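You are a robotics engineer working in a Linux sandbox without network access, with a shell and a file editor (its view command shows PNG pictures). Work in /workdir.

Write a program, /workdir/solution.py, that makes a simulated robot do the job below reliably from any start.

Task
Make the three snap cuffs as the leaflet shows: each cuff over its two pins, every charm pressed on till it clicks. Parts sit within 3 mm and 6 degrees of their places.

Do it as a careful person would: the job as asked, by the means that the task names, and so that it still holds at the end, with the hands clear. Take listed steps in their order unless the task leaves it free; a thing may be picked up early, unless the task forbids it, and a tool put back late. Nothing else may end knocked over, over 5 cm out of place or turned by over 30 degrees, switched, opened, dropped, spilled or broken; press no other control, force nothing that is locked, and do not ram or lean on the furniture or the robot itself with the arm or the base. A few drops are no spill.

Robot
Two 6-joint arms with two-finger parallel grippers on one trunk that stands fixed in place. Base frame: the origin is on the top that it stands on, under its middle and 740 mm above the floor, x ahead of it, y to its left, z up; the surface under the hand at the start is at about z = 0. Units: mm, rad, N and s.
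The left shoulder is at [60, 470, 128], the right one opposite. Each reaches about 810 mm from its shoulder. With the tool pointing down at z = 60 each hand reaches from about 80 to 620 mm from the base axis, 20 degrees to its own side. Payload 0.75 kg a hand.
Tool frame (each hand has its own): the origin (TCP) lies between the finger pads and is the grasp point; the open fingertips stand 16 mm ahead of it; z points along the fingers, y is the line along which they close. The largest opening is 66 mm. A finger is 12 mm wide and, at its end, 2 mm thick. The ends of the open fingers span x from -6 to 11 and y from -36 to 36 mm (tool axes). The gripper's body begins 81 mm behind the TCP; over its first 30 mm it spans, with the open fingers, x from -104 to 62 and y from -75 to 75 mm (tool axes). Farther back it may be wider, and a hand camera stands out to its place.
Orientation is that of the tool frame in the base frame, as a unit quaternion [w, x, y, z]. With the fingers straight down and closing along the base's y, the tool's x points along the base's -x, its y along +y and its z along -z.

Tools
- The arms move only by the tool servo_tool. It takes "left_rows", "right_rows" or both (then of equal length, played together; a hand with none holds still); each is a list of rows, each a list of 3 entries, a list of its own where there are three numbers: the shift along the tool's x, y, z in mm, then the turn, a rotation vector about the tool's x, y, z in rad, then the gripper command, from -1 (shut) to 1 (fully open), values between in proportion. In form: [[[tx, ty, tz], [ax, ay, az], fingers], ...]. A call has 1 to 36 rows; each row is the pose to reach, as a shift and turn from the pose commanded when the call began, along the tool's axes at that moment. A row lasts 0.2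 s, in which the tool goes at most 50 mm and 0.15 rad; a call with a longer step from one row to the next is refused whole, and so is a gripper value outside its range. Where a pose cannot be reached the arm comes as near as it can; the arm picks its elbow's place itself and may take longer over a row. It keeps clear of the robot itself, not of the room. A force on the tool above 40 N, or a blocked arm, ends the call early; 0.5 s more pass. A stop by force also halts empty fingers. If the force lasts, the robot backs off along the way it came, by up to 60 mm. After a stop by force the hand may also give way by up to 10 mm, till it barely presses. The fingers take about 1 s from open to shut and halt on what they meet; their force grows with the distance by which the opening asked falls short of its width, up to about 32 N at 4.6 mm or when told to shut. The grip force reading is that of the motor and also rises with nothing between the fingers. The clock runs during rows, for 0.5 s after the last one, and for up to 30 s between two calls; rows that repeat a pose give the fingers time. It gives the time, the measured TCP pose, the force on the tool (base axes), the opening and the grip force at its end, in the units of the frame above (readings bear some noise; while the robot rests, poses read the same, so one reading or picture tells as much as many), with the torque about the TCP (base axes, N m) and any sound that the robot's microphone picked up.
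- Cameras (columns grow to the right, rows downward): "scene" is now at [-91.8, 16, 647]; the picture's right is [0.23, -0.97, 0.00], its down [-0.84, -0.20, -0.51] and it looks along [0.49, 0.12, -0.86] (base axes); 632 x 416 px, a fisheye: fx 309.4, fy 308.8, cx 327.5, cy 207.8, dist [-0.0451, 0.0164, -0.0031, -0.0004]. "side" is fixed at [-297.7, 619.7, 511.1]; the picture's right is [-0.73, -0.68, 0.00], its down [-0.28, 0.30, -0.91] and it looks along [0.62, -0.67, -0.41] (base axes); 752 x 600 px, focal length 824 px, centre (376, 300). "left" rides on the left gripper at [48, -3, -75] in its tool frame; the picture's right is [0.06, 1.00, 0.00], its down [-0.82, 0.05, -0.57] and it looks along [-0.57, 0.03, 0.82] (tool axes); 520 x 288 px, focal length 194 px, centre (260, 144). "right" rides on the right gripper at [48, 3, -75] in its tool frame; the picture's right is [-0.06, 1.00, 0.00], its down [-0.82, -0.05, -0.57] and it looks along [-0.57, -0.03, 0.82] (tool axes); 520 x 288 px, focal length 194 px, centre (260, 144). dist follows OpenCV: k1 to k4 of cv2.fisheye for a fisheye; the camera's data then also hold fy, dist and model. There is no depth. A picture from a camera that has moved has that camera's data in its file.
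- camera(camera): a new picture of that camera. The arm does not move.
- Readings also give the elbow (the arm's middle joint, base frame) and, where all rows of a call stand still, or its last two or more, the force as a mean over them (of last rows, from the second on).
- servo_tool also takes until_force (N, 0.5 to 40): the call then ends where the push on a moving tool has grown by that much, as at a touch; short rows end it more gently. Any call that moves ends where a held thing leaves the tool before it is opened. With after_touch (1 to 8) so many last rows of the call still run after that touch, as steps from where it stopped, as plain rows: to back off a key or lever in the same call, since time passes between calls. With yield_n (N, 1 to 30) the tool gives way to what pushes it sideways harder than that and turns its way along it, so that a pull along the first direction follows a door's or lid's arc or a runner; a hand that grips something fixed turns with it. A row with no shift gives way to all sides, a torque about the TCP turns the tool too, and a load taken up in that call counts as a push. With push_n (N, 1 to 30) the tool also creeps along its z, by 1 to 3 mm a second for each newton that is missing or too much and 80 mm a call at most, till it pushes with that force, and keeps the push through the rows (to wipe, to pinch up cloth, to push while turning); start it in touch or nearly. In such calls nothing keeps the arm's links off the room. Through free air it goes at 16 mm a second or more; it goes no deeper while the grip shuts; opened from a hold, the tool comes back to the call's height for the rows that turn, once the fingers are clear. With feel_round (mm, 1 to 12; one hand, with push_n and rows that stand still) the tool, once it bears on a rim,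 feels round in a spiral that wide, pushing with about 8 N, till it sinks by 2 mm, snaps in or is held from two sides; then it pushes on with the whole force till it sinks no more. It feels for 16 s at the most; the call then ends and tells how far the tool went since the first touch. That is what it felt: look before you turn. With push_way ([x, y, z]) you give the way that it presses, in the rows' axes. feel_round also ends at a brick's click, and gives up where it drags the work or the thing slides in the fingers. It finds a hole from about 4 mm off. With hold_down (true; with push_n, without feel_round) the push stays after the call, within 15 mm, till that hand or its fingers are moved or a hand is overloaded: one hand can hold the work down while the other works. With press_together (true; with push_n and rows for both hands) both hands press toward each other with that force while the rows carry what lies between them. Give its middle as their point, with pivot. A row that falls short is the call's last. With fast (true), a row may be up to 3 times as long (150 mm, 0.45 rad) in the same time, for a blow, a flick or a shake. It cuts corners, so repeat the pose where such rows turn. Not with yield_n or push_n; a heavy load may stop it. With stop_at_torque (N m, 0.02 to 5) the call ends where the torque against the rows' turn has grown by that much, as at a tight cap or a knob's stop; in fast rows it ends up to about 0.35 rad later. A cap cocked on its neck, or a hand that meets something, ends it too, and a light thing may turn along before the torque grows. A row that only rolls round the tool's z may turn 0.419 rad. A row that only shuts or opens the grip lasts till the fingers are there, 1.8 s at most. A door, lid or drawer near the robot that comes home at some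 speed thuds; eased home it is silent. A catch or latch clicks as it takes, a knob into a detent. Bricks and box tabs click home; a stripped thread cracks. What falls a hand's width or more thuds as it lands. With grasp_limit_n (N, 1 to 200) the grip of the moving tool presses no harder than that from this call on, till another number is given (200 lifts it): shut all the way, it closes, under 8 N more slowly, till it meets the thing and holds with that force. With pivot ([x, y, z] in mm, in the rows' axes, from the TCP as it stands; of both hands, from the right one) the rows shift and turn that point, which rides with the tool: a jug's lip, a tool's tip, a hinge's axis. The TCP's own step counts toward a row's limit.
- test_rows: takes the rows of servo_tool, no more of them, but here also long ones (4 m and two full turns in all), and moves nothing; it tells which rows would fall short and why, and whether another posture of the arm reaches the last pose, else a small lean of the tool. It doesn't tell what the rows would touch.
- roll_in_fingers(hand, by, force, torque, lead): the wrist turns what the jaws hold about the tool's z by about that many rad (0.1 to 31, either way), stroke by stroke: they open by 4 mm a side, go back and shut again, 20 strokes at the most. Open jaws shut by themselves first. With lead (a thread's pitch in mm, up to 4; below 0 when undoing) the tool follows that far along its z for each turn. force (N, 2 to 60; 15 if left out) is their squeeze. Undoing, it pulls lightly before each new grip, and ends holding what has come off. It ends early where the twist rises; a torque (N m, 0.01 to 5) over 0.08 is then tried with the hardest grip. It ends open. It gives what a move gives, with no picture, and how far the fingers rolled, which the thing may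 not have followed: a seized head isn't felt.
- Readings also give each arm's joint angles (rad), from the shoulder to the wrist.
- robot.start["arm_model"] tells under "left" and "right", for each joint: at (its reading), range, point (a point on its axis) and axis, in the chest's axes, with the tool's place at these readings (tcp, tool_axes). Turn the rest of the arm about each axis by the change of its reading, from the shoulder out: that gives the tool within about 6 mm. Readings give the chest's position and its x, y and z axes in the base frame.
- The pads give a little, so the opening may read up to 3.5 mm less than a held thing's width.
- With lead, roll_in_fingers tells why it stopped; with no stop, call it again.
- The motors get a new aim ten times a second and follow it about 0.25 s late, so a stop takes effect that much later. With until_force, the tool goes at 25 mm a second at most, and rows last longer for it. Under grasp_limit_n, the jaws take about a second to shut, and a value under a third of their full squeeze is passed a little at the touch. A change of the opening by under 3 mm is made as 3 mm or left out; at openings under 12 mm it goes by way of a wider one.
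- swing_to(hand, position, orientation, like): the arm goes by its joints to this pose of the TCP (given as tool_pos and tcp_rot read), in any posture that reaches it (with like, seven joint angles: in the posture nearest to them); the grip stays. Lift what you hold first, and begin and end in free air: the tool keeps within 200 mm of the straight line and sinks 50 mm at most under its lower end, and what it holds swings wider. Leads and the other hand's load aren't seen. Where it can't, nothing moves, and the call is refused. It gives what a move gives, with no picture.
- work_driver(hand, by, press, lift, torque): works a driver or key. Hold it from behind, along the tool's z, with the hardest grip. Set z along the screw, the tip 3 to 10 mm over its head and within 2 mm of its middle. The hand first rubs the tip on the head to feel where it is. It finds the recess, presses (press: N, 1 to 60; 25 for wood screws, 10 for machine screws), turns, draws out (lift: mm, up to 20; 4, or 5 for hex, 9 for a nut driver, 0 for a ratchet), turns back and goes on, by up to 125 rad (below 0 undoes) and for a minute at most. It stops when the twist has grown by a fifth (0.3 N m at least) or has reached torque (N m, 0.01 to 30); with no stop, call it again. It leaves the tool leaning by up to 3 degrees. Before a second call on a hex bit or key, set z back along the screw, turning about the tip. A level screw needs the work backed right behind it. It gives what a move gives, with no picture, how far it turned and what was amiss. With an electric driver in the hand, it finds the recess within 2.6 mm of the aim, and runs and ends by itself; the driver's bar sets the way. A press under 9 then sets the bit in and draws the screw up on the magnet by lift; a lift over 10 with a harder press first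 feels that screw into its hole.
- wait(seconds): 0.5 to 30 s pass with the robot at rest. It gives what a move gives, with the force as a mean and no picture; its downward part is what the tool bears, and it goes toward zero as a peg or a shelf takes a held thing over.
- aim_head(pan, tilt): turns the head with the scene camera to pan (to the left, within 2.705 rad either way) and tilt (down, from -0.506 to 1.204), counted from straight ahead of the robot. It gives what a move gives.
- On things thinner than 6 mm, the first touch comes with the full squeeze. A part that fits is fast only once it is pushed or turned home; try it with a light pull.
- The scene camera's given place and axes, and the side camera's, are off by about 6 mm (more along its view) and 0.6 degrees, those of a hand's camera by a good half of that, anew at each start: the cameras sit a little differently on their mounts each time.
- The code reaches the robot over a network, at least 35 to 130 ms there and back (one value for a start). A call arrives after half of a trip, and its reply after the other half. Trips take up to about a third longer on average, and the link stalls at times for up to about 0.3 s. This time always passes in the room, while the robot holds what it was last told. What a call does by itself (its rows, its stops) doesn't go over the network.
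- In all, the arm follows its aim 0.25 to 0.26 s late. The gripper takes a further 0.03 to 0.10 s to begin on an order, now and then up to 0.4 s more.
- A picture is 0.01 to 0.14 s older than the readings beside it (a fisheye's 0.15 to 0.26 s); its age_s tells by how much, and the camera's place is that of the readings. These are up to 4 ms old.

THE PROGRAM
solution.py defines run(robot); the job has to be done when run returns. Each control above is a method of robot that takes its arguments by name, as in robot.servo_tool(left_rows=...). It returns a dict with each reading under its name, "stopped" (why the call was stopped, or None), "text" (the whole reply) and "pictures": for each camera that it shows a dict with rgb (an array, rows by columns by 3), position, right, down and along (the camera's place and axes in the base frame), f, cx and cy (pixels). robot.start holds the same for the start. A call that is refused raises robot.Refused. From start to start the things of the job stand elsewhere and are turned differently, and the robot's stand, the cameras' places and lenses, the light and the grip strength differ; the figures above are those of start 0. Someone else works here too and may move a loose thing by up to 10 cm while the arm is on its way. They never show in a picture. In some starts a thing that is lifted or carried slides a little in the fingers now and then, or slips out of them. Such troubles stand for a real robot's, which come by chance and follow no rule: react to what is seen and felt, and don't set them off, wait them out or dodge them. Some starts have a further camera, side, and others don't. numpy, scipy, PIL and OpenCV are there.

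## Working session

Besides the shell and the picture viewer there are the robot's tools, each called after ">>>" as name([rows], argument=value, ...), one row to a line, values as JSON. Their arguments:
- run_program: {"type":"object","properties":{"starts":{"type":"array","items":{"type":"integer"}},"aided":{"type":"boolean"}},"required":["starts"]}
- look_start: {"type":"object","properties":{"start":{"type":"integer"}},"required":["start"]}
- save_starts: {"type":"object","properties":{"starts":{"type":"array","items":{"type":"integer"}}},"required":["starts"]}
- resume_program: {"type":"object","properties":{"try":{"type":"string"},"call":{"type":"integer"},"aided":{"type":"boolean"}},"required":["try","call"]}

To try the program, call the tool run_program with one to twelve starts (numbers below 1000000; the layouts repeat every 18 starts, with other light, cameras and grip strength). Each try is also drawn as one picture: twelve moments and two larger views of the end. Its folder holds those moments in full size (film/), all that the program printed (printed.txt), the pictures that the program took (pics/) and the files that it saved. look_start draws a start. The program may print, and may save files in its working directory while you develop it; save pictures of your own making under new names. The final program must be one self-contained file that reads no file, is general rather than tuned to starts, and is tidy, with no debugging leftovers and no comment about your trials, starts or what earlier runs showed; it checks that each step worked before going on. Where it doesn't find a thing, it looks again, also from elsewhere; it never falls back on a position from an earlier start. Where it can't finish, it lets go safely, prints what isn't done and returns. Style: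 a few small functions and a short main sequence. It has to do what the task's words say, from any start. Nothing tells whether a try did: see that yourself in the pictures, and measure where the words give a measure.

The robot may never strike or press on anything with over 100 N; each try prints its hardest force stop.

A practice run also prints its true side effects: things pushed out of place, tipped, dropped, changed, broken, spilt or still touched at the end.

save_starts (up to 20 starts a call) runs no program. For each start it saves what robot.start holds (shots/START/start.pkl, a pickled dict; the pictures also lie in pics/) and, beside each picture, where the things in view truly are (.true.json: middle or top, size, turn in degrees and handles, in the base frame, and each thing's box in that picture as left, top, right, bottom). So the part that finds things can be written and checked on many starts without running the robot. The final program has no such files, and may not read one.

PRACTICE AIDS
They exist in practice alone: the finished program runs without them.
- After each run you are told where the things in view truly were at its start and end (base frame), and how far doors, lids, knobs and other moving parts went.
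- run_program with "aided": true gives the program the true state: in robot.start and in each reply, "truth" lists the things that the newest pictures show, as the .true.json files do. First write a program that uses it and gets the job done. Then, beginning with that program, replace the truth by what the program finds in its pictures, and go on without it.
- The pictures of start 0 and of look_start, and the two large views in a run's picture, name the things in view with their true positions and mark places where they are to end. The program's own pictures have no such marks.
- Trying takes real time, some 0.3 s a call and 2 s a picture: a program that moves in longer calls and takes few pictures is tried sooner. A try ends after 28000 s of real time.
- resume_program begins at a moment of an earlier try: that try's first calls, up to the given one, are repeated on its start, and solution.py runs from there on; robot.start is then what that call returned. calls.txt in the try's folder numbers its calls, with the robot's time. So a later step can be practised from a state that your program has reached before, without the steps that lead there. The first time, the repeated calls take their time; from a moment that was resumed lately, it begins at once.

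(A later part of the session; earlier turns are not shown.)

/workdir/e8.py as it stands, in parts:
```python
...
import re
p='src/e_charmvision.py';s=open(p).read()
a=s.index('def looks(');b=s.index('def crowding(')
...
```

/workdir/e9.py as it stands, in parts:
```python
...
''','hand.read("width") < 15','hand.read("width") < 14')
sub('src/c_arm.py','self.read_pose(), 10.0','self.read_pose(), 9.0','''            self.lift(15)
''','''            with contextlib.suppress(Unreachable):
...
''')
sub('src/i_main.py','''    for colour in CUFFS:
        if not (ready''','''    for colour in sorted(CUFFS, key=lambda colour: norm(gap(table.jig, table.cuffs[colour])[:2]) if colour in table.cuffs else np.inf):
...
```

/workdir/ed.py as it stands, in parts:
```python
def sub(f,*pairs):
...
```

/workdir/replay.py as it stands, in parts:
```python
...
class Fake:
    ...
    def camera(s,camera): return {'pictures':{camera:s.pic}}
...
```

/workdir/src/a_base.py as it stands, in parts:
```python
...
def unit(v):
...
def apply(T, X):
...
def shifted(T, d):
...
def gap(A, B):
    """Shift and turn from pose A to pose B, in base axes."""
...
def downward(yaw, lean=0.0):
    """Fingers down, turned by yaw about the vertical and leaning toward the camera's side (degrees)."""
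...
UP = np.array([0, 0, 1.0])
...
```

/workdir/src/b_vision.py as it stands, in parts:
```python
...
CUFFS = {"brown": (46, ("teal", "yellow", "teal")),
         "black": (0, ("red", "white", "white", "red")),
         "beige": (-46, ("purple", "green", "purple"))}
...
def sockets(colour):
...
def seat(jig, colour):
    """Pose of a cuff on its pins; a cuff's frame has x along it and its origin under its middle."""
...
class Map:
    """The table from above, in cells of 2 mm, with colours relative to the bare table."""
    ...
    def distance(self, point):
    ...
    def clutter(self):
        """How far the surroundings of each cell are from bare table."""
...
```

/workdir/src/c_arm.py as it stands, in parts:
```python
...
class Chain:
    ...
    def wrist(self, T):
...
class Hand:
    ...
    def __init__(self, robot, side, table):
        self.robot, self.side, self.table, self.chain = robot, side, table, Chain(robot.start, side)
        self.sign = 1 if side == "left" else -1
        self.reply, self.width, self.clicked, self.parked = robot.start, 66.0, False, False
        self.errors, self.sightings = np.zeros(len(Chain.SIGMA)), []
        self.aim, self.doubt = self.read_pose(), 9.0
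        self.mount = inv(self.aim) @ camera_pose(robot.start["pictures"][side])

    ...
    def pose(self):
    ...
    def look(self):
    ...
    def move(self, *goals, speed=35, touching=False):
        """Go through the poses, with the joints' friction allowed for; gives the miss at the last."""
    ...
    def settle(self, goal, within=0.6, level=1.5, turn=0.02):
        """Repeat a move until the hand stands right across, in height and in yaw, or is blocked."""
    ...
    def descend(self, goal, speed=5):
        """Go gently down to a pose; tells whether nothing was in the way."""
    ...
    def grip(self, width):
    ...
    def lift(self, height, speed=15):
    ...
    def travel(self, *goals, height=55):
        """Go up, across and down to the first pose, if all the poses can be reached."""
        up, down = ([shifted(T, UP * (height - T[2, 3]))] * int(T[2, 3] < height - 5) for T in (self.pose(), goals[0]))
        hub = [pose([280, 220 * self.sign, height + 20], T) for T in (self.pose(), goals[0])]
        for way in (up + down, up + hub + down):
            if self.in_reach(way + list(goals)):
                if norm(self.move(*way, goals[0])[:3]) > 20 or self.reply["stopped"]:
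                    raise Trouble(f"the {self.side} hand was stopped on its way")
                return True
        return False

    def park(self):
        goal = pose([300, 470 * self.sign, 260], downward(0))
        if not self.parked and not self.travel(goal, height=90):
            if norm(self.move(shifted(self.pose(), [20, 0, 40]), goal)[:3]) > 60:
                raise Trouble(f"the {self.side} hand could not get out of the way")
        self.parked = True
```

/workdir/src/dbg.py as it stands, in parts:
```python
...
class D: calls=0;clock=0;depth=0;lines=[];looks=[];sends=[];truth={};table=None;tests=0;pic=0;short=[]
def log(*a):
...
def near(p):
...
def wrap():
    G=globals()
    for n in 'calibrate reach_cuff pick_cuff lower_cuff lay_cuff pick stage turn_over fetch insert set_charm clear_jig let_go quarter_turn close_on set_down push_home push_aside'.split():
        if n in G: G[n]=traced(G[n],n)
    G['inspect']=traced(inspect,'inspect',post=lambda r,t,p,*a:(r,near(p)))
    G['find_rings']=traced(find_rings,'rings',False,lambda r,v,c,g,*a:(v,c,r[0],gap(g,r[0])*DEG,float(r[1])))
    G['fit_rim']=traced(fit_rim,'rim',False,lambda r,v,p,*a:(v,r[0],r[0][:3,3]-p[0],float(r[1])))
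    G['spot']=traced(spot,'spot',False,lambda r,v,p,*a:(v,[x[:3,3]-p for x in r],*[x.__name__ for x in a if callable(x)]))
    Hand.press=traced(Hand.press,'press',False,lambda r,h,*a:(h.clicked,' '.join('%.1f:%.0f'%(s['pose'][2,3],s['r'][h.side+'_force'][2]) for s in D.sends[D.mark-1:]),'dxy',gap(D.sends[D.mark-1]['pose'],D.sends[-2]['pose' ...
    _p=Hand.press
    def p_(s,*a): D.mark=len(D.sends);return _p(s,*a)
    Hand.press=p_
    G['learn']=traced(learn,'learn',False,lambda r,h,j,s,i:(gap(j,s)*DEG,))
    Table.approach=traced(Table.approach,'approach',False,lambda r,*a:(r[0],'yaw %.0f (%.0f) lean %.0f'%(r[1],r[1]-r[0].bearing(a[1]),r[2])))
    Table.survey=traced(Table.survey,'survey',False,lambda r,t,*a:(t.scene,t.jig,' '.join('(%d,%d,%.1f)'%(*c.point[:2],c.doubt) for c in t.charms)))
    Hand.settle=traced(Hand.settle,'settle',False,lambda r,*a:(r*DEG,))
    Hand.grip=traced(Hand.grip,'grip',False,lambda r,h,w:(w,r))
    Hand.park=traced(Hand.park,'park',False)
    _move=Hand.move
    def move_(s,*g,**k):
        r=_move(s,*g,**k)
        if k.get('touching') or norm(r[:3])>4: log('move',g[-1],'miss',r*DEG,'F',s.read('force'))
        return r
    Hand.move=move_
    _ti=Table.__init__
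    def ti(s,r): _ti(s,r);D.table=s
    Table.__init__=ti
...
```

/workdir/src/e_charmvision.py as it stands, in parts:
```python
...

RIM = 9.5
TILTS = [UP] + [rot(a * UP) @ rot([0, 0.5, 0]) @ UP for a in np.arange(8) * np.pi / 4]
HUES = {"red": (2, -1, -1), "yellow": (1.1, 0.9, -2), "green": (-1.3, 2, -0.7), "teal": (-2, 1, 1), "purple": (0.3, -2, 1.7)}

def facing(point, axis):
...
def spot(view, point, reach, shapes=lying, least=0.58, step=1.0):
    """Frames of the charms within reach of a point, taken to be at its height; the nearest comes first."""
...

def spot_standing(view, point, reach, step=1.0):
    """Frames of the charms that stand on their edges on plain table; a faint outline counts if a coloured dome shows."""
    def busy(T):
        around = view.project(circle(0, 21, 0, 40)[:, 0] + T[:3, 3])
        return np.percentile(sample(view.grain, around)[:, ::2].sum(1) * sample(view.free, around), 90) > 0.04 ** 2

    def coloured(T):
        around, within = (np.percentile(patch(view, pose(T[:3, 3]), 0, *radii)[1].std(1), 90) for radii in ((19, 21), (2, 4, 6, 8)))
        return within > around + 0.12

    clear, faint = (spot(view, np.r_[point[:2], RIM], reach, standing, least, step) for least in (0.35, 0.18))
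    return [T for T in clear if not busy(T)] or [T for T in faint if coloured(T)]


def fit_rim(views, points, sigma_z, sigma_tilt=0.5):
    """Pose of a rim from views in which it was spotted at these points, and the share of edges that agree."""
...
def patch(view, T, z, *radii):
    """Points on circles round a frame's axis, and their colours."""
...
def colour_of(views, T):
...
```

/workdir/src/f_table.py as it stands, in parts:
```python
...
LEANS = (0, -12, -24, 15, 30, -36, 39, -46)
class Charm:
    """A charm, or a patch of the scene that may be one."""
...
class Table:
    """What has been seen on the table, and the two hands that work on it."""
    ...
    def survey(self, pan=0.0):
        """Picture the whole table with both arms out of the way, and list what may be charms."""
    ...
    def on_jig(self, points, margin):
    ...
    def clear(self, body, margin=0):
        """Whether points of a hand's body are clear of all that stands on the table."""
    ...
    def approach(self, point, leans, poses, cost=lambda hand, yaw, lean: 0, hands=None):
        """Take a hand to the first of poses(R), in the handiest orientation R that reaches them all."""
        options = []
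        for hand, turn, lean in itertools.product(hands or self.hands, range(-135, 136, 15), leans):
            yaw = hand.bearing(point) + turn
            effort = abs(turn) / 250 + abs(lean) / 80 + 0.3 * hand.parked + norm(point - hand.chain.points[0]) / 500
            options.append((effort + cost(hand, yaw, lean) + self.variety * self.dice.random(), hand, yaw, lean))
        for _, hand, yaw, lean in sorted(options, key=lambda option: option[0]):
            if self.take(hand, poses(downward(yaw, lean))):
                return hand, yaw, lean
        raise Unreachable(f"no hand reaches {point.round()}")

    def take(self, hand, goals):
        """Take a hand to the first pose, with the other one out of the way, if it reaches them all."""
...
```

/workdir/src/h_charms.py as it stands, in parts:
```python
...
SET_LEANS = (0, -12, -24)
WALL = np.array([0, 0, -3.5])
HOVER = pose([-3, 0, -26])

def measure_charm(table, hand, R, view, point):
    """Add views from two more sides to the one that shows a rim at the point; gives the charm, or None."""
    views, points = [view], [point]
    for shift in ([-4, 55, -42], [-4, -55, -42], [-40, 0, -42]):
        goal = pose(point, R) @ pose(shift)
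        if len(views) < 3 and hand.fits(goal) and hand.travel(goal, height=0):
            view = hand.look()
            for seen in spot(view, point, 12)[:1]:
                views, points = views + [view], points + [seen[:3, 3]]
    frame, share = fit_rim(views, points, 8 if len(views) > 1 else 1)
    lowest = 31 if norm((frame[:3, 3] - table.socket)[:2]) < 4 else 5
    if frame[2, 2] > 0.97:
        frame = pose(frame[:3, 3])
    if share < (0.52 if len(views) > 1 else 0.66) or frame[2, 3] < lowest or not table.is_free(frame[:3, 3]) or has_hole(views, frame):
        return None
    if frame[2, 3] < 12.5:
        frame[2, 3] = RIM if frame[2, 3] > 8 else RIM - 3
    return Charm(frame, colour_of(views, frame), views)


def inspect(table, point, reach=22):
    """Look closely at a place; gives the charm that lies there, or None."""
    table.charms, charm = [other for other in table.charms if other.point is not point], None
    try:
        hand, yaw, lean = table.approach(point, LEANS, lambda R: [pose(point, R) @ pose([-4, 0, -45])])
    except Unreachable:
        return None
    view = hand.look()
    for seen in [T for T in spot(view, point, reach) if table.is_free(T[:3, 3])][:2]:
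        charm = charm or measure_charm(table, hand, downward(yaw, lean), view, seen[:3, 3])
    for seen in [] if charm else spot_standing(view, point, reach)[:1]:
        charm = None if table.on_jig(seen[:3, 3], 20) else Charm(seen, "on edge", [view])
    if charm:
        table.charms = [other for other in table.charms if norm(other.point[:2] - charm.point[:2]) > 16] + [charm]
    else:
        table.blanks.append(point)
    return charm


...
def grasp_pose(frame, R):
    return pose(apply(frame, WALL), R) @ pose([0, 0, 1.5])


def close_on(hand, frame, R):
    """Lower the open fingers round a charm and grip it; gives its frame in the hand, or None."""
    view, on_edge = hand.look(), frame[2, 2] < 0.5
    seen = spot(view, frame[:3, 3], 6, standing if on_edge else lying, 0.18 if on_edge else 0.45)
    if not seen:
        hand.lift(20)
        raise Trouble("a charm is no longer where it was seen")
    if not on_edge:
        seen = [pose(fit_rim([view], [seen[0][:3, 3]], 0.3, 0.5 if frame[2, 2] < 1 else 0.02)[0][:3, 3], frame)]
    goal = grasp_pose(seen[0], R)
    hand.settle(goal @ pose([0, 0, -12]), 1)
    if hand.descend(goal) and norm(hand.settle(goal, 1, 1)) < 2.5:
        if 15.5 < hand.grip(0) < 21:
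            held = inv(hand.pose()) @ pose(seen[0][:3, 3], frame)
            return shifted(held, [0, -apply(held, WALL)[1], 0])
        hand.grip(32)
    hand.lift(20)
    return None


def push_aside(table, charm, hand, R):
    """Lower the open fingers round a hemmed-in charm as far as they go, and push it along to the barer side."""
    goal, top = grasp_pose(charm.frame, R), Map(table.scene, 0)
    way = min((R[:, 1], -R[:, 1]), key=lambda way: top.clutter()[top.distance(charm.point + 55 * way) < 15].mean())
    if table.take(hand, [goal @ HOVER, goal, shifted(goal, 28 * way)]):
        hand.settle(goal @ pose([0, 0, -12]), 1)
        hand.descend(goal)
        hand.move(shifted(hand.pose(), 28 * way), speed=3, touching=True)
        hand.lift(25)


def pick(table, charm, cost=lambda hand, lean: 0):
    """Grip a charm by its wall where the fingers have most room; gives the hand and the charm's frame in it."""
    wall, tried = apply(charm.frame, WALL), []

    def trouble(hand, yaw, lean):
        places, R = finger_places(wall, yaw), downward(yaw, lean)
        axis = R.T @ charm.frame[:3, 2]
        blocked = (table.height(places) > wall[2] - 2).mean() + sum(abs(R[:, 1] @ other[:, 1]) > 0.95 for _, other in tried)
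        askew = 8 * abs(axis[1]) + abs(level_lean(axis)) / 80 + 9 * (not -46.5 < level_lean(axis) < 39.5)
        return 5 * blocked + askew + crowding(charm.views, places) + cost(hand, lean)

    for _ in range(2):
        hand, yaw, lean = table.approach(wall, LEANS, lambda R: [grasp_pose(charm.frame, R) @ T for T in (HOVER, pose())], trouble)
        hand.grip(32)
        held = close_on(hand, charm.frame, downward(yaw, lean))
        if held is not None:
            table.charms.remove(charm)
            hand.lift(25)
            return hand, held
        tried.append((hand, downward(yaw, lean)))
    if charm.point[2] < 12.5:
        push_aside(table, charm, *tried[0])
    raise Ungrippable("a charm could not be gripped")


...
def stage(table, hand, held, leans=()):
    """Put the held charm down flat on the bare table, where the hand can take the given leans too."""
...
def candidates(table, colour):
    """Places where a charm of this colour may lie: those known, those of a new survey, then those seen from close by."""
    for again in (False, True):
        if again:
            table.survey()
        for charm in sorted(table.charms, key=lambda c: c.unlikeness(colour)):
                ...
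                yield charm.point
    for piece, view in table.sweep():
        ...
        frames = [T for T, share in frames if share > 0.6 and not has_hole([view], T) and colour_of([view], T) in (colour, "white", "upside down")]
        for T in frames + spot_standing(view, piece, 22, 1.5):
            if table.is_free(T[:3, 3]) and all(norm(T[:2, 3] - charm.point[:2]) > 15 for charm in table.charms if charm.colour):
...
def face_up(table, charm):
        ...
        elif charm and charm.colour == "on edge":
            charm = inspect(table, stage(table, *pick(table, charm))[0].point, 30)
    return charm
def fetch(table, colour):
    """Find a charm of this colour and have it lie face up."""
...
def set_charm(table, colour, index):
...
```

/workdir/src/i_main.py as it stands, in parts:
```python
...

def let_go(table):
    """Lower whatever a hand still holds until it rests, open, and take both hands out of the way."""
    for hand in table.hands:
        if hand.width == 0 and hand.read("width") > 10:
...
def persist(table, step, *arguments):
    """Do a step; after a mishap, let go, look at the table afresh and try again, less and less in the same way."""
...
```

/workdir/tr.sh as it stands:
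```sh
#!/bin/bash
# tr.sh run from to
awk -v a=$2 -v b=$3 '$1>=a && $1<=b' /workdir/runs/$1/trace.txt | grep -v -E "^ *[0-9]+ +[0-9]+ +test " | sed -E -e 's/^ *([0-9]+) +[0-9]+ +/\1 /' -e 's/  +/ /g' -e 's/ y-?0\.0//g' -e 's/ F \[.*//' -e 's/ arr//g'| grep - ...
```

View /workdir/v/a.png

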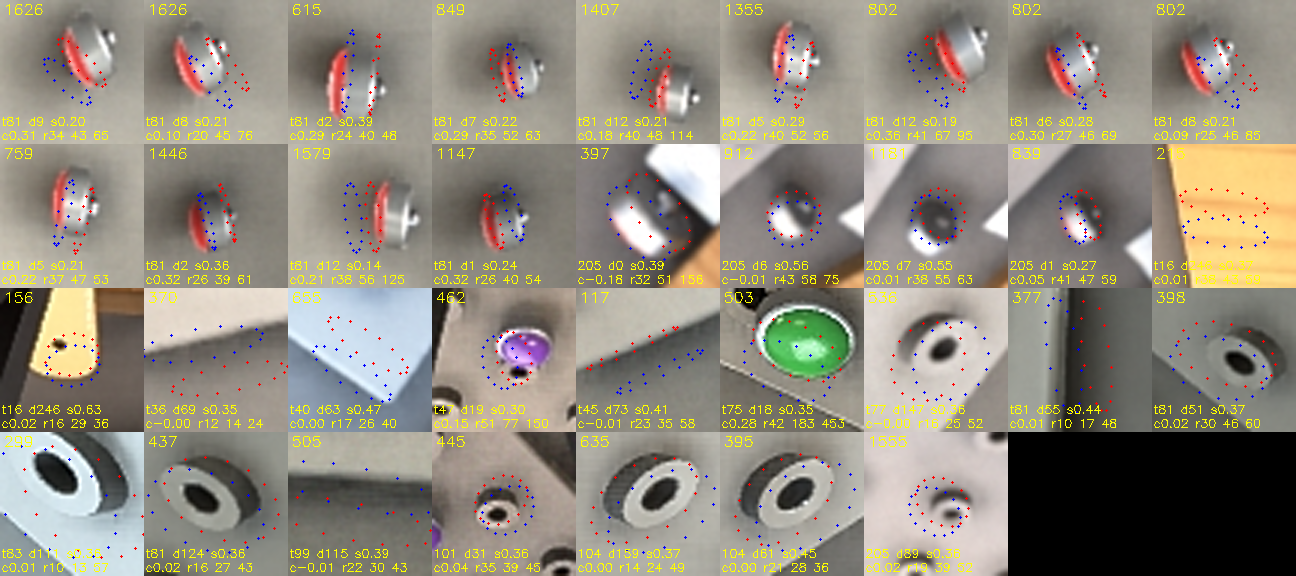

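```bash
cd /workdir; cp -r src src_037; cat ed.py; cat > t.py <<'E'
from ed import sub
sub('src/c_arm.py','''            if norm(self.move(shifted(self.pose(), [20, 0, 40]), goal)[:3]) > 60:''',
'''            inward = unit(np.r_[self.hub - self.pose()[:2, 3], 0])
            if norm(self.move(shifted(self.pose(), 25 * inward + 40 * UP), goal)[:3]) > 60:''')
sub('src/c_arm.py','''        hub = [pose([280, 220 * self.sign, height + 20], T) for T''','''        hub = [pose([*self.hub, height + 20], T) for T''')
sub('src/c_arm.py','''        self.sign = 1 if side == "left" else -1
''','''        self.sign = 1 if side == "left" else -1
        self.hub = np.array([280, 220 * self.sign])
''')
sub('src/f_table.py','''            effort = abs(turn) / 250 + abs(lean) / 80 + 0.3 * hand.parked + norm(point - hand.chain.points[0]) / 500
''','''            stretch = max(norm(hand.chain.wrist(pose(point, downward(yaw, lean)))) - 550, 0)
            effort = abs(turn) / 250 + abs(lean) / 80 + 0.3 * hand.parked + norm(point - hand.chain.points[0]) / 500 + stretch / 50
''')
sub('src/e_charmvision.py','''def spot_standing(view, point, reach, step=1.0):
    """Frames of the charms that stand on their edges on plain table; a faint outline counts if a coloured dome shows."""''',
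'''def spot_standing(view, point, reach, expected, step=1.0):
    """Frames of the charms that stand on their edges; a faint outline counts where one is expected or a coloured dome shows."""''')
sub('src/e_charmvision.py','''        around, within = (np.percentile(patch(view, pose(T[:3, 3]), 0, *radii)[1].std(1), 90) for radii in ((19, 21), (2, 4, 6, 8)))
''','''        middle = facing(apply(T, WALL), unit(view.camera[:3, 3] - T[:3, 3]))
        around, within = (np.percentile(patch(view, middle, 0, *radii)[1].std(1), 92) for radii in ((16, 19), (3, 5, 6.5, 8)))
''')
sub('src/e_charmvision.py','''or [T for T in faint if coloured(T)]''','''or [T for T in faint if coloured(T)] or faint * expected''')
sub('src/e_charmvision.py','''RIM = 9.5
''','''RIM = 9.5
WALL = np.array([0, 0, -3.5])
''')
h='src/h_charms.py'
sub(h,'''WALL = np.array([0, 0, -3.5])
''','')
sub(h,'''    return Charm(frame, colour_of(views, frame), views)''','''    return Charm(frame, colour_of(views, frame) if frame[2, 2] > 0.55 else "on edge", views)''')
sub(h,'''    table.charms, charm = [other for other in table.charms if other.point is not point], None
''','''    expected = any(other.point is point and other.doubt < 0.1 for other in table.charms)
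    table.charms, charm = [other for other in table.charms if other.point is not point], None
''')
sub(h,'''spot_standing(view, point, reach)[:1]:
        charm = None if table.on_jig(seen[:3, 3], 20) else''','''spot_standing(view, point, reach, expected)[:1]:
        charm = None if table.on_jig(seen[:3, 3], 5) else''')
sub(h,'''    return pose(apply(frame, WALL), R) @ pose([0, 0, 1.5])''','''    """The fingertips reach just past the middle of the wall, and farther where they meet it askew."""
    return pose(apply(frame, WALL), R) @ pose([0, 0, 1.5 + 6 * abs(R[:, 1] @ frame[:3, 2])])''')
sub(h,'''    view, on_edge = hand.look(), frame[2, 2] < 0.5
    seen = spot(view, frame[:3, 3], 6, standing if on_edge else lying, 0.18 if on_edge else 0.45)
''','''    view = hand.look()
    seen = spot(view, frame[:3, 3], 6, lying, 0.45)
''')
sub(h,'''    if not on_edge:
        seen = [pose(fit_rim([view], [seen[0][:3, 3]], 0.3, 0.5 if frame[2, 2] < 1 else 0.02)[0][:3, 3], frame)]
    goal = grasp_pose(seen[0], R)
''','''    frame = pose(fit_rim([view], [seen[0][:3, 3]], 0.3, 0.5 if frame[2, 2] < 1 else 0.02)[0][:3, 3], frame)
    goal = grasp_pose(frame, R)
''')
sub(h,'''inv(hand.pose()) @ pose(seen[0][:3, 3], frame)''','''inv(hand.pose()) @ frame''')
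sub(h,'''def push_aside(table, charm, hand, R):
    """Lower the open fingers round a hemmed-in charm as far as they go, and push it along to the barer side."""
    goal, top = grasp_pose(charm.frame, R), Map(table.scene, 0)
    way = min((R[:, 1], -R[:, 1]), key=lambda way: top.clutter()[top.distance(charm.point + 55 * way) < 15].mean())
    if table.take(hand, [goal @ HOVER, goal, shifted(goal, 28 * way)]):
        hand.settle(goal @ pose([0, 0, -12]), 1)
        hand.descend(goal)
        hand.move(shifted(hand.pose(), 28 * way), speed=3, touching=True)
        hand.lift(25)
''','''def push_aside(table, hand, goal):
    """Lower the open fingers round a charm as far as they go toward a pose, and push it along to the barer side."""
    top = Map(table.scene, 0)
    way = min((goal[:3, 1], -goal[:3, 1]), key=lambda way: top.clutter()[top.distance(goal[:3, 3] + 55 * way) < 15].mean())
    if table.take(hand, [goal @ HOVER, goal, shifted(goal, 28 * way)]):
        hand.settle(goal @ pose([0, 0, -12]), 1)
        hand.descend(goal)
        hand.move(shifted(hand.pose(), 28 * way), speed=3, touching=True)
        hand.lift(25)
    return goal[:3, 3] + 15 * way


def topple(table, charm):
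    """Tip a charm that stands on its edge over by a push near its top; gives its place."""
    top = np.r_[apply(charm.frame, WALL)[:2], max(charm.point[2], RIM) + 5]
    hand, yaw, lean = table.approach(top, LEANS, lambda R: [pose(top, R) @ T for T in (HOVER, pose())],
                                     lambda hand, yaw, lean: 4 * abs(downward(yaw)[:, 0] @ charm.frame[:3, 2]))
    hand.grip(38)
    table.charms.remove(charm)
    return push_aside(table, hand, pose(top, downward(yaw, lean))) - 5 * UP
''')
sub(h,'''        push_aside(table, charm, *tried[0])''','''        push_aside(table, tried[0][0], grasp_pose(charm.frame, tried[0][1]))''')
sub(h,'''spot_standing(view, piece, 22, 1.5)''','''spot_standing(view, piece, 22, False, 1.5)''')
sub(h,'''inspect(table, stage(table, *pick(table, charm))[0].point, 30)''','''inspect(table, topple(table, charm), 30)''')
sub('src/i_main.py','''                let_go(table)
                table.survey(pan)''','''                let_go(table)
                table.blanks.clear()
                table.survey(pan)''')
sub('src/dbg.py','push_home push_aside','push_home push_aside topple')
E
python t.py; ./mk; cat > src/x11.py <<'E'


def trial(robot):
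    table = Table(robot);rng=np.random.default_rng(int(abs(robot.start['right_tool_pos'][1])*10))
    persist(table, prepare)
    for colour in sorted(CUFFS, key=lambda colour: norm(gap(table.jig, table.cuffs[colour])[:2])):
        persist(table, place_cuff, colour)
    for colour, (_, names) in CUFFS.items():
        for index, name in enumerate(names):
            try:
                table.socket = apply(seat(table.jig, colour), [sockets(colour)[index], 0, 14.5])
                hand, held = pick(table, fetch(table, name))
                start = hand.pose()[:3, 3];way = table.socket - start;way[2] = 0
                place = table.socket - unit(way) * min(rng.uniform(5, 170), norm(way));place[2] = rng.uniform(48, 60)
                table.approach(place, LEANS, lambda R: [pose(place, R)], hands=[hand])
                hand.grip(32);robot.wait(seconds=1.5);hand.look();log('DROP', name, place, near(place));print('drop', name, place.round(), near(place),end=' ')
            except Trouble as e:
                print('no drop', e)
            t0=D.clock
            for attempt, pan in enumerate((0, 0.25, -0.25)):
                table.variety = 0.5 * attempt
                try:
                    let_go(table);table.blanks.clear();table.survey(pan);set_charm(table, colour, index);print('ok %d %.0f'%(attempt,D.clock-t0));break
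                except Trouble as e:
                    print('[%s]'%e,end=' ')
                    if 'was found' in str(e): print();break
            else: print()
            table.variety=0
    persist(table, let_go)
E
```

```text
def sub(f,*pairs):
    s=open(f).read()
    for a,b in zip(pairs[::2],pairs[1::2]):
        assert a in s,(f,a)
        s=s.replace(a,b)
    open(f,'w').write(s)
def cut(f,a,b,new):
    s=open(f).read();i=s.index(a);j=s.index(b,i+1) if b else len(s)
    open(f,'w').write(s[:i]+new+s[j:])
```

>>> run_program(starts=[205], aided=true)

```text
start 205: the program ran to its end; ended at 1216 s after 805 calls; force stops 0; side effects: none; picture: runs/039_start205/film.png
truly, at the start (base frame, mm): brown leather cuff middle [297.0, 181.0, 20.0], turned -20.0 degrees; black leather cuff middle [325.0, 260.0, 20.0], turned -20.0 degrees; beige leather cuff middle [311.0, 220.0, 20.0], turned -20.0 degrees; teal snap charm middle [323.0, -370.0, 7.0], turned -2.0 degrees; yellow snap charm middle [490.0, -306.0, 7.0], turned 83.0 degrees; teal snap charm middle [103.0, 24.0, 7.0], turned 53.0 degrees; red snap charm middle [325.0, -138.0, 7.0], turned 134.0 degrees; white snap charm middle [437.0, -116.0, 7.0], turned -18.0 degrees; white snap charm middle [179.0, -78.0, 7.0], turned -70.0 degrees; red snap charm middle [67.0, -132.0, 7.0], turned 48.0 degrees; purple snap charm middle [416.0, 76.0, 7.0], turned 118.0 degrees; green snap charm middle [429.0, -196.0, 7.0], turned -11.0 degrees; purple snap charm middle [460.0, 10.0, 7.0], turned -74.0 degrees; cuff rest middle [311.0, 220.0, 8.0], turned -110.0 degrees; cuff leaflet middle [625.0, 10.0, 133.0], turned -80.0 degrees; charm board middle [328.0, -250.0, 7.0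], turned -86.0 degrees
truly, at the end (base frame, mm): brown leather cuff middle [352.0, -10.0, 24.0], turned -90.0 degrees; black leather cuff middle [305.0, -10.0, 24.0], turned -90.0 degrees; beige leather cuff middle [259.0, -9.0, 24.0], turned -90.0 degrees; teal snap charm middle [352.0, 24.0, 31.0], turned 37.0 degrees; yellow snap charm middle [352.0, -10.0, 31.0], turned 123.0 degrees; teal snap charm middle [352.0, -44.0, 31.0], turned 123.0 degrees; red snap charm middle [305.0, 41.0, 31.0], turned -174.0 degrees; white snap charm middle [305.0, -27.0, 31.0], turned 0.0 degrees; white snap charm middle [305.0, 7.0, 31.0], turned -77.0 degrees; red snap charm middle [305.0, -61.0, 31.0], turned -43.0 degrees; purple snap charm middle [259.0, 25.0, 31.0], turned 99.0 degrees; green snap charm middle [259.0, -9.0, 31.0], turned -22.0 degrees; purple snap charm middle [259.0, -43.0, 31.0], turned -68.0 degrees; red letter bead middle [291.0, 502.0, 15.0], turned -90.0 degrees; blue letter bead middle [291.0, 426.0, 15.0], turned -90.0 degrees; purple letter bead middle [253.0, 464.0, 15.0], turned -90.0 degrees
Trouble: a charm could not be gripped
All three cuffs are made.
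calls 805 tests 116 clock 1215.7 cpu 29 snaps 10
```

```bash
cd /workdir; a=$(grep -E "set_charm  black 3" runs/039_start205/trace.txt | head -1 | awk '{print $1}'); ./tr.sh 039_start205 $a $((a+120)) "park|grip -> 32|spot|rim|settle|no hand" 150 | head -60; ./mk src/x11.py
```

```text
416 insert -> True
416 set_charm black 3
416 fetch red
416 inspect [364. 188. 12.]
418 move T(300.0 -470.0 260.0 y180.0 t0) miss [ 0.7 -0.2 6.2 -0.9 -0.9 -0.3]
420 approach -> L yaw -43 (0) lean 0
421 inspect -> None TRUE purple [416.0, 76.0, 7.0] t0
421 inspect [390. 188. 12.]
423 approach -> L yaw -41 (0) lean 0
424 inspect -> None TRUE purple [416.0, 76.0, 7.0] t0
424 inspect [238. 192. 12.]
426 approach -> L yaw -57 (0) lean 0
427 inspect -> None TRUE white [305.0, 8.0, 31.0] t0
427 inspect [ 234. -110. 12.]
431 move T(235.7 -106.4 57.0 y-115.8 t0) miss [-3.5 -0.1 -3.5 0.1 0.8 0.2]
431 approach -> R yaw 64 (0) lean 0
432 inspect -> None TRUE red [306.0, -60.0, 31.0] t0
432 inspect [234. 94. 12.]
436 move T(235.7 90.4 57.0 y114.8 t0) miss [ 2. -3.3 3.2 -0.9 0.1 0.5]
436 approach -> L yaw -65 (0) lean 0
437 inspect -> None TRUE white [305.0, 8.0, 31.0] t0
437 inspect [ 434. -196. 12.]
441 move T(437.2 -193.6 57.0 y-143.8 t0) miss [-2.9 -2.7 2.7 0.6 -0.2 0.1]
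441 approach -> R yaw 36 (0) lean 0
448 inspect -> Charm(upside down T(426.9 -194.8 9.5 t0) n3) TRUE green [429.0, -196.0, 7.0] t180
448 turn_over Charm(upside down T(426.9 -194.8 9.5 t0) n3)
448 pick Charm(upside down T(426.9 -194.8 9.5 t0) n3) 
450 approach -> R yaw 37 (0) lean 0
451 close_on R T(426.9 -194.8 9.5 t0)
456 move T(426.5 -194.8 4.5 y-143.1 t0) miss [-0. 0.6 -0. -0. 0.1 0. ]
457 grip -> 0 17.10
457 close_on -> T(-0.6 -0.0 -5.0 y-143.2 t0)
458 pick -> [R T(-0.6 -0.0 -5.0 y-143.2 t0)]
458 stage R T(-0.6 -0.0 -5.0 y-143.2 t0) [39 -46]
460 approach -> R yaw 94 (30) lean -0
460 set_down R T(-0.6 -0.0 -5.0 y-143.2 t0) [ 194. -196. 6.]
462 move T(194.0 -196.5 3.0 y-86.1 t0) miss [-1.5 1. -1.4 -0.1 0.5 -0.2]
463 move T(195.5 -197.6 4.4 y-85.8 t1) miss [-0.2 -0. -0.1 -0. -0. 0. ]
464 grip -> 30 30.40
465 stage -> [Charm(None T(194.0 -196.0 9.5 t0) n0) 93.93]
466 close_on R T(194.0 -196.0 9.5 t0)
472 move T(195.8 -196.4 4.8 y-86.1 t39) miss [-0.8 -0.7 0.4 -0.1 0.3 -0.3]
474 grip -> 0 17.10
474 close_on -> T(2.6 -0.0 -4.5 y-87.0 t39)
474 quarter_turn R T(2.6 -0.0 -4.5 y-87.0 t39) 9.50
475 set_down R T(2.6 -0.0 -4.5 y-87.0 t39) [ 196.2 -195.5 9.5] 28
477 move T(196.1 -193.9 7.1 y-86.1 t46) miss [-0.2 -1.8 -1.5 -0.5 0.1 0.3]
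478 move T(196.3 -192.1 8.6 y-86.2 t46) miss [-0.2 -0.2 -0.3 0.1 -0. -0.2]
479 grip -> 28 28.30
479 quarter_turn -> [ 196.5 -193.4 9.5]
484 grip -> 0 17.10
484 quarter_turn R T(2.3 -0.3 -3.7 y-87.0 t39) 6
485 set_down R T(2.3 -0.3 -3.7 y-87.0 t39) [ 196.5 -193.4 6. ] 28
487 move T(196.2 -192.7 3.8 y-86.1 t46) miss [-0.7 -1.6 -2. -0.7 -0. 0.2]
488 move T(197.0 -191.1 5.9 y-86.3 t47) miss [-0. -0.2 -0. -0. 0.2 -0.1]
489 grip -> 28 28.30
489 quarter_turn -> [ 196.9 -192.1 6. ]
491 turn_over -> [ 194. -196. 9.5]
491 inspect [ 194. -196. 9.5] 30
493 approach -> R yaw 64 (0) lean 0
```

>>> run_program(starts=[212,213,214,215], aided=true)

```text
start 212: the program ran to its end; ended at 2086 s after 1443 calls; force stops 0; side effects: none; picture: runs/040_start212/film.png
truly, at the start (base frame, mm): brown leather cuff middle [228.0, 192.0, 20.0], turned -10.0 degrees; black leather cuff middle [243.0, 275.0, 20.0], turned -10.0 degrees; beige leather cuff middle [236.0, 233.0, 20.0], turned -10.0 degrees; teal snap charm middle [431.0, -355.0, 7.0], turned 50.0 degrees; yellow snap charm middle [178.0, -234.0, 7.0], turned -46.0 degrees; teal snap charm middle [397.0, -130.0, 7.0], turned 68.0 degrees; red snap charm middle [177.0, -125.0, 7.0], turned 101.0 degrees; white snap charm middle [468.0, -210.0, 7.0], turned -106.0 degrees; white snap charm middle [308.0, -225.0, 18.0], turned 38.0 degrees; red snap charm middle [255.0, -237.0, 15.0], turned -165.0 degrees; purple snap charm middle [481.0, -254.0, 7.0], turned 10.0 degrees; green snap charm middle [148.0, -305.0, 7.0], turned 109.0 degrees; purple snap charm middle [325.0, -389.0, 7.0], turned 92.0 degrees; charm board middle [327.0, -227.0, 7.0], turned -93.0 degrees; cuff rest middle [236.0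, 233.0, 8.0], turned -100.0 degrees; cuff leaflet middle [597.0, 43.0, 133.0], turned -93.0 degrees
truly, at the end (base frame, mm): brown leather cuff middle [350.0, -10.0, 24.0], turned -90.0 degrees; black leather cuff middle [306.0, -10.0, 24.0], turned -90.0 degrees; beige leather cuff middle [259.0, -10.0, 24.0], turned -90.0 degrees; teal snap charm middle [350.0, -44.0, 31.0], turned 88.0 degrees; yellow snap charm middle [329.0, -46.0, 20.0], turned -128.0 degrees; teal snap charm middle [350.0, 24.0, 31.0], turned 131.0 degrees; red snap charm middle [306.0, 41.0, 31.0], turned 37.0 degrees; white snap charm middle [306.0, -27.0, 31.0], turned -33.0 degrees; white snap charm middle [306.0, 7.0, 31.0], turned 103.0 degrees; red snap charm middle [306.0, -61.0, 31.0], turned -110.0 degrees; purple snap charm middle [259.0, 24.0, 31.0], turned -133.0 degrees; green snap charm middle [259.0, -10.0, 31.0], turned 90.0 degrees; purple snap charm middle [259.0, -44.0, 31.0], turned 139.0 degrees; red letter bead middle [291.0, 502.0, 15.0], turned -90.0 degrees; purple letter bead middle [253.0, 464.0, 15.0], turned -90.0 degrees; blue letter bead middle [291.0, 426.0, 15.0], turned -90.0 degrees
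drop teal [ 405. -131.   57.] TRUE teal [396.0, -129.0, 4.0] t0 ok 0 61
drop yellow [332. -48.  51.] TRUE yellow [330.0, -46.0, 20.0] t142 [no yellow charm was found] 
drop teal [400. -45.  54.] TRUE teal [389.0, -26.0, 4.0] t0 ok 0 124
drop red [ 186. -128.   51.] TRUE red [185.0, -129.0, 7.0] t180 ok 0 94
drop white [313. -89.  53.] TRUE white [307.0, -86.0, 30.0] t0 ok 0 65
drop white [314. -91.  57.] TRUE white [308.0, -87.0, 30.0] t0 ok 0 99
drop red [263. -72.  51.] TRUE red [255.0, -71.0, 30.0] t0 ok 0 93
drop purple [301. -81.  56.] TRUE purple [296.0, -83.0, 30.0] t23 ok 0 60
drop green [ 215. -151.   57.] TRUE green [206.0, -148.0, 4.0] t0 ok 0 60
drop purple [302. -86.  55.] TRUE purple [280.0, -77.0, 19.0] t180 ok 0 218
calls 1443 tests 296 clock 2085.5 cpu 92 snaps 9

start 213: the program ran to its end; ended at 3434 s after 2272 calls; force stops 1, the hardest at 40 N; side effects: none; picture: runs/040_start213/film.png
truly, at the start (base frame, mm): brown leather cuff middle [207.0, 224.0, 20.0], turned -22.0 degrees; black leather cuff middle [238.0, 302.0, 20.0], turned -22.0 degrees; beige leather cuff middle [223.0, 263.0, 20.0], turned -22.0 degrees; teal snap charm middle [428.0, -351.0, 7.0], turned -85.0 degrees; yellow snap charm middle [349.0, -224.0, 15.0], turned -154.0 degrees; teal snap charm middle [376.0, -380.0, 7.0], turned 21.0 degrees; red snap charm middle [439.0, 19.0, 7.0], turned 46.0 degrees; white snap charm middle [440.0, -84.0, 7.0], turned -82.0 degrees; white snap charm middle [92.0, -268.0, 7.0], turned -19.0 degrees; red snap charm middle [109.0, -123.0, 7.0], turned -168.0 degrees; purple snap charm middle [167.0, -33.0, 7.0], turned 158.0 degrees; green snap charm middle [304.0, -251.0, 15.0], turned 35.0 degrees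; purple snap charm middle [214.0, -89.0, 7.0], turned 1.0 degrees; charm board middle [332.0, -233.0, 7.0], turned -102.0 degrees; cuff rest middle [223.0, 263.0, 8.0], turned -112.0 degrees; cuff leaflet middle [620.0, -114.0, 133.0], turned -97.0 degrees
truly, at the end (base frame, mm): brown leather cuff middle [351.0, -10.0, 24.0], turned -90.0 degrees; black leather cuff middle [305.0, -10.0, 24.0], turned -90.0 degrees; beige leather cuff middle [258.0, -11.0, 24.0], turned -90.0 degrees; teal snap charm middle [351.0, -44.0, 31.0], turned -18.0 degrees; yellow snap charm middle [351.0, -10.0, 31.0], turned -77.0 degrees; teal snap charm middle [350.0, 24.0, 31.0], turned -75.0 degrees; red snap charm middle [305.0, -61.0, 31.0], turned 36.0 degrees; white snap charm middle [305.0, -27.0, 31.0], turned -59.0 degrees; white snap charm middle [213.0, -99.0, 4.0], turned -107.0 degrees; red snap charm middle [305.0, 41.0, 31.0], turned 170.0 degrees; purple snap charm middle [258.0, -45.0, 31.0], turned 140.0 degrees; green snap charm middle [258.0, -11.0, 31.0], turned 144.0 degrees; purple snap charm middle [-19.0, -244.0, 10.0], turned -134.0 degrees; red letter bead middle [291.0, 502.0, 15.0], turned -90.0 degrees; blue letter bead middle [291.0, 426.0, 15.0], turned -90.0 degrees; purple letter bead middle [253.0, 464.0, 15.0], turned -90.0 degrees
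drop teal [ 370. -159.   58.] TRUE teal [380.0, -158.0, 4.0] t0 ok 0 104
drop yellow [ 339. -167.   53.] TRUE yellow [358.0, -145.0, 7.0] t180 ok 0 184
drop teal [ 350. -137.   58.] TRUE teal [358.0, -136.0, 4.0] t0 [a charm could not be gripped] ok 1 253
drop red [276. -69.  58.] TRUE red [282.0, -55.0, 19.0] t180 ok 0 102
drop white [239. -90.  57.] TRUE purple [212.0, -87.0, 7.0] t0 [a charm is no longer where it was seen] ok 1 134
no drop no white charm was found
[no white charm was found] 
drop red [284.  16.  56.] TRUE red [280.0, 25.0, 20.0] t144 ok 0 268
drop purple [202. -90.  60.] TRUE purple [215.0, -90.0, 7.0] t0 ok 0 52
drop green [257. -61.  54.] TRUE purple [258.0, -44.0, 31.0] t0 ok 0 128
drop purple [214. -56.  56.] TRUE white [213.0, -99.0, 4.0] t0 [no purple charm was found] 
calls 2272 tests 548 clock 3433.7 cpu 192 snaps 8

start 214: the program ran to its end; ended at 3438 s after 2340 calls; force stops 9, the hardest at 50 N; side effects: none; picture: runs/040_start214/film.png
truly, at the start (base frame, mm): brown leather cuff middle [274.0, 135.0, 20.0], turned -4.0 degrees; black leather cuff middle [280.0, 219.0, 20.0], turned -4.0 degrees; beige leather cuff middle [277.0, 177.0, 20.0], turned -4.0 degrees; teal snap charm middle [305.0, -404.0, 7.0], turned 52.0 degrees; yellow snap charm middle [330.0, -183.0, 7.0], turned 7.0 degrees; teal snap charm middle [135.0, -88.0, 7.0], turned 99.0 degrees; red snap charm middle [531.0, -260.0, 7.0], turned 68.0 degrees; white snap charm middle [123.0, -273.0, 7.0], turned 65.0 degrees; white snap charm middle [400.0, -75.0, 7.0], turned -124.0 degrees; red snap charm middle [337.0, -140.0, 7.0], turned -33.0 degrees; purple snap charm middle [332.0, -380.0, 7.0], turned -140.0 degrees;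 green snap charm middle [391.0, -191.0, 7.0], turned -45.0 degrees; purple snap charm middle [67.0, -329.0, 7.0], turned -150.0 degrees; pen leaflet middle [538.0, 600.0, 133.0], turned -90.0 degrees; black round bead middle [317.0, 452.0, 15.0], turned 90.0 degrees; black round bead middle [279.0, 452.0, 15.0], turned 90.0 degrees
truly, at the end (base frame, mm): brown leather cuff middle [302.0, -60.0, 24.0], turned -90.0 degrees; black leather cuff middle [256.0, -60.0, 24.0], turned -90.0 degrees; beige leather cuff middle [188.0, -176.0, 24.0], turned -128.0 degrees; teal snap charm middle [301.0, -26.0, 31.0], turned 21.0 degrees; yellow snap charm middle [302.0, -60.0, 31.0], turned 44.0 degrees; teal snap charm middle [302.0, -94.0, 31.0], turned 41.0 degrees; red snap charm middle [256.0, -9.0, 31.0], turned -7.0 degrees; white snap charm middle [256.0, -43.0, 31.0], turned -176.0 degrees; white snap charm middle [256.0, -77.0, 31.0], turned -110.0 degrees; red snap charm middle [256.0, -111.0, 31.0], turned 51.0 degrees; purple snap charm middle [234.0, -44.0, 20.0], turned -127.0 degrees; green snap charm middle [237.0, -75.0, 22.0], turned -52.0 degrees; purple snap charm middle [166.0, -204.0, 26.0], turned -171.0 degrees; black round bead middle [317.0, 452.0, 15.0], turned 90.0 degrees; black round bead middle [279.0, 452.0, 15.0], turned 90.0 degrees; white round bead middle [279.0, 414.0, 15.0], turned 90.0 degrees
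drop teal [157. -88.  59.] TRUE teal [157.0, -93.0, 4.0] t0 ok 0 85
drop yellow [305. -90.  54.] TRUE teal [301.0, -95.0, 31.0] t0 ok 0 290
drop teal [ 299. -109.   60.] TRUE teal [301.0, -94.0, 31.0] t0 [a charm could not be gripped] ok 1 166
drop red [ 266. -118.   53.] TRUE red [280.0, -119.0, 20.0] t145 ok 0 109
drop white [ 185. -177.   55.] TRUE white [208.0, -205.0, 4.0] t0 ok 0 56
drop white [250. -50.  49.] TRUE white [230.0, -57.0, 19.0] t169 ok 0 169
drop red [310. -69.  59.] TRUE yellow [302.0, -60.0, 31.0] t0 [a charm could not be gripped] ok 1 264
drop purple [ 133. -215.   50.] TRUE purple [139.0, -210.0, 4.0] t0 ok 0 66
drop green [216. -67.  58.] TRUE green [219.0, -70.0, 30.0] t4 [a charm could not be gripped] [no green charm was found] 
drop purple [225. -49.  59.] TRUE purple [236.0, -42.0, 21.0] t49 [the purple charm did not click] [the purple charm did not click] [the purple charm did not click] 
calls 2340 tests 466 clock 3438.3 cpu 121 snaps 9

start 215: the program ran to its end; ended at 2027 s after 1321 calls; force stops 0; side effects: none; picture: runs/040_start215/film.png
truly, at the start (base frame, mm): brown leather cuff middle [226.0, 190.0, 20.0], turned -11.0 degrees; black leather cuff middle [242.0, 272.0, 20.0], turned -11.0 degrees; beige leather cuff middle [234.0, 231.0, 20.0], turned -11.0 degrees; teal snap charm middle [407.0, 20.0, 7.0], turned 112.0 degrees; yellow snap charm middle [212.0, 64.0, 7.0], turned 15.0 degrees; teal snap charm middle [185.0, -193.0, 7.0], turned 175.0 degrees; red snap charm middle [200.0, -10.0, 7.0], turned -83.0 degrees; white snap charm middle [214.0, -120.0, 7.0], turned -69.0 degrees; white snap charm middle [81.0, -93.0, 7.0], turned -168.0 degrees; red snap charm middle [321.0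, -352.0, 15.0], turned -13.0 degrees; purple snap charm middle [142.0, -346.0, 7.0], turned -18.0 degrees; green snap charm middle [418.0, -146.0, 7.0], turned 7.0 degrees; purple snap charm middle [174.0, -234.0, 7.0], turned -150.0 degrees; charm board middle [345.0, -289.0, 7.0], turned -80.0 degrees; cuff rest middle [234.0, 231.0, 8.0], turned -101.0 degrees; cuff leaflet middle [633.0, 30.0, 133.0], turned -94.0 degrees
truly, at the end (base frame, mm): brown leather cuff middle [351.0, -11.0, 24.0], turned -90.0 degrees; black leather cuff middle [305.0, -10.0, 24.0], turned -90.0 degrees; beige leather cuff middle [259.0, -11.0, 24.0], turned -90.0 degrees; teal snap charm middle [351.0, 23.0, 31.0], turned -78.0 degrees; yellow snap charm middle [351.0, -11.0, 31.0], turned -97.0 degrees; teal snap charm middle [351.0, -45.0, 31.0], turned 180.0 degrees; red snap charm middle [305.0, 41.0, 31.0], turned 95.0 degrees; white snap charm middle [305.0, 7.0, 31.0], turned -176.0 degrees; white snap charm middle [305.0, -27.0, 31.0], turned 143.0 degrees; red snap charm middle [305.0, -61.0, 31.0], turned 37.0 degrees; purple snap charm middle [259.0, 23.0, 31.0], turned -140.0 degrees; green snap charm middle [259.0, -11.0, 31.0], turned 68.0 degrees; purple snap charm middle [259.0, -45.0, 31.0], turned -134.0 degrees; red letter bead middle [291.0, 502.0, 15.0], turned -90.0 degrees; blue letter bead middle [291.0, 426.0, 15.0], turned -90.0 degrees; purple letter bead middle [253.0, 464.0, 15.0], turned -90.0 degrees
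drop teal [397.  26.  55.] TRUE teal [406.0, 21.0, 4.0] t0 ok 0 56
drop yellow [ 270. -138.   59.] TRUE yellow [283.0, -143.0, 7.0] t0 ok 0 57
no drop a charm could not be gripped
ok 0 114
drop red [189.  -6.  50.] TRUE red [198.0, -11.0, 4.0] t0 ok 0 91
drop white [195. -51.  52.] TRUE white [203.0, -68.0, 4.0] t0 ok 0 68
drop white [217. -96.  50.] TRUE white [199.0, -102.0, 7.0] t180 ok 0 281
drop red [189.  -5.  54.] TRUE red [222.0, -9.0, 7.0] t180 ok 0 156
drop purple [ 201. -161.   57.] TRUE purple [214.0, -164.0, 4.0] t0 ok 0 62
drop green [ 377. -116.   53.] TRUE green [385.0, -120.0, 4.0] t0 [a charm could not be gripped] ok 1 229
drop purple [224. -72.  58.] TRUE purple [215.0, -70.0, 7.0] t180 ok 0 156
calls 1321 tests 227 clock 2027.0 cpu 55 snaps 10
```

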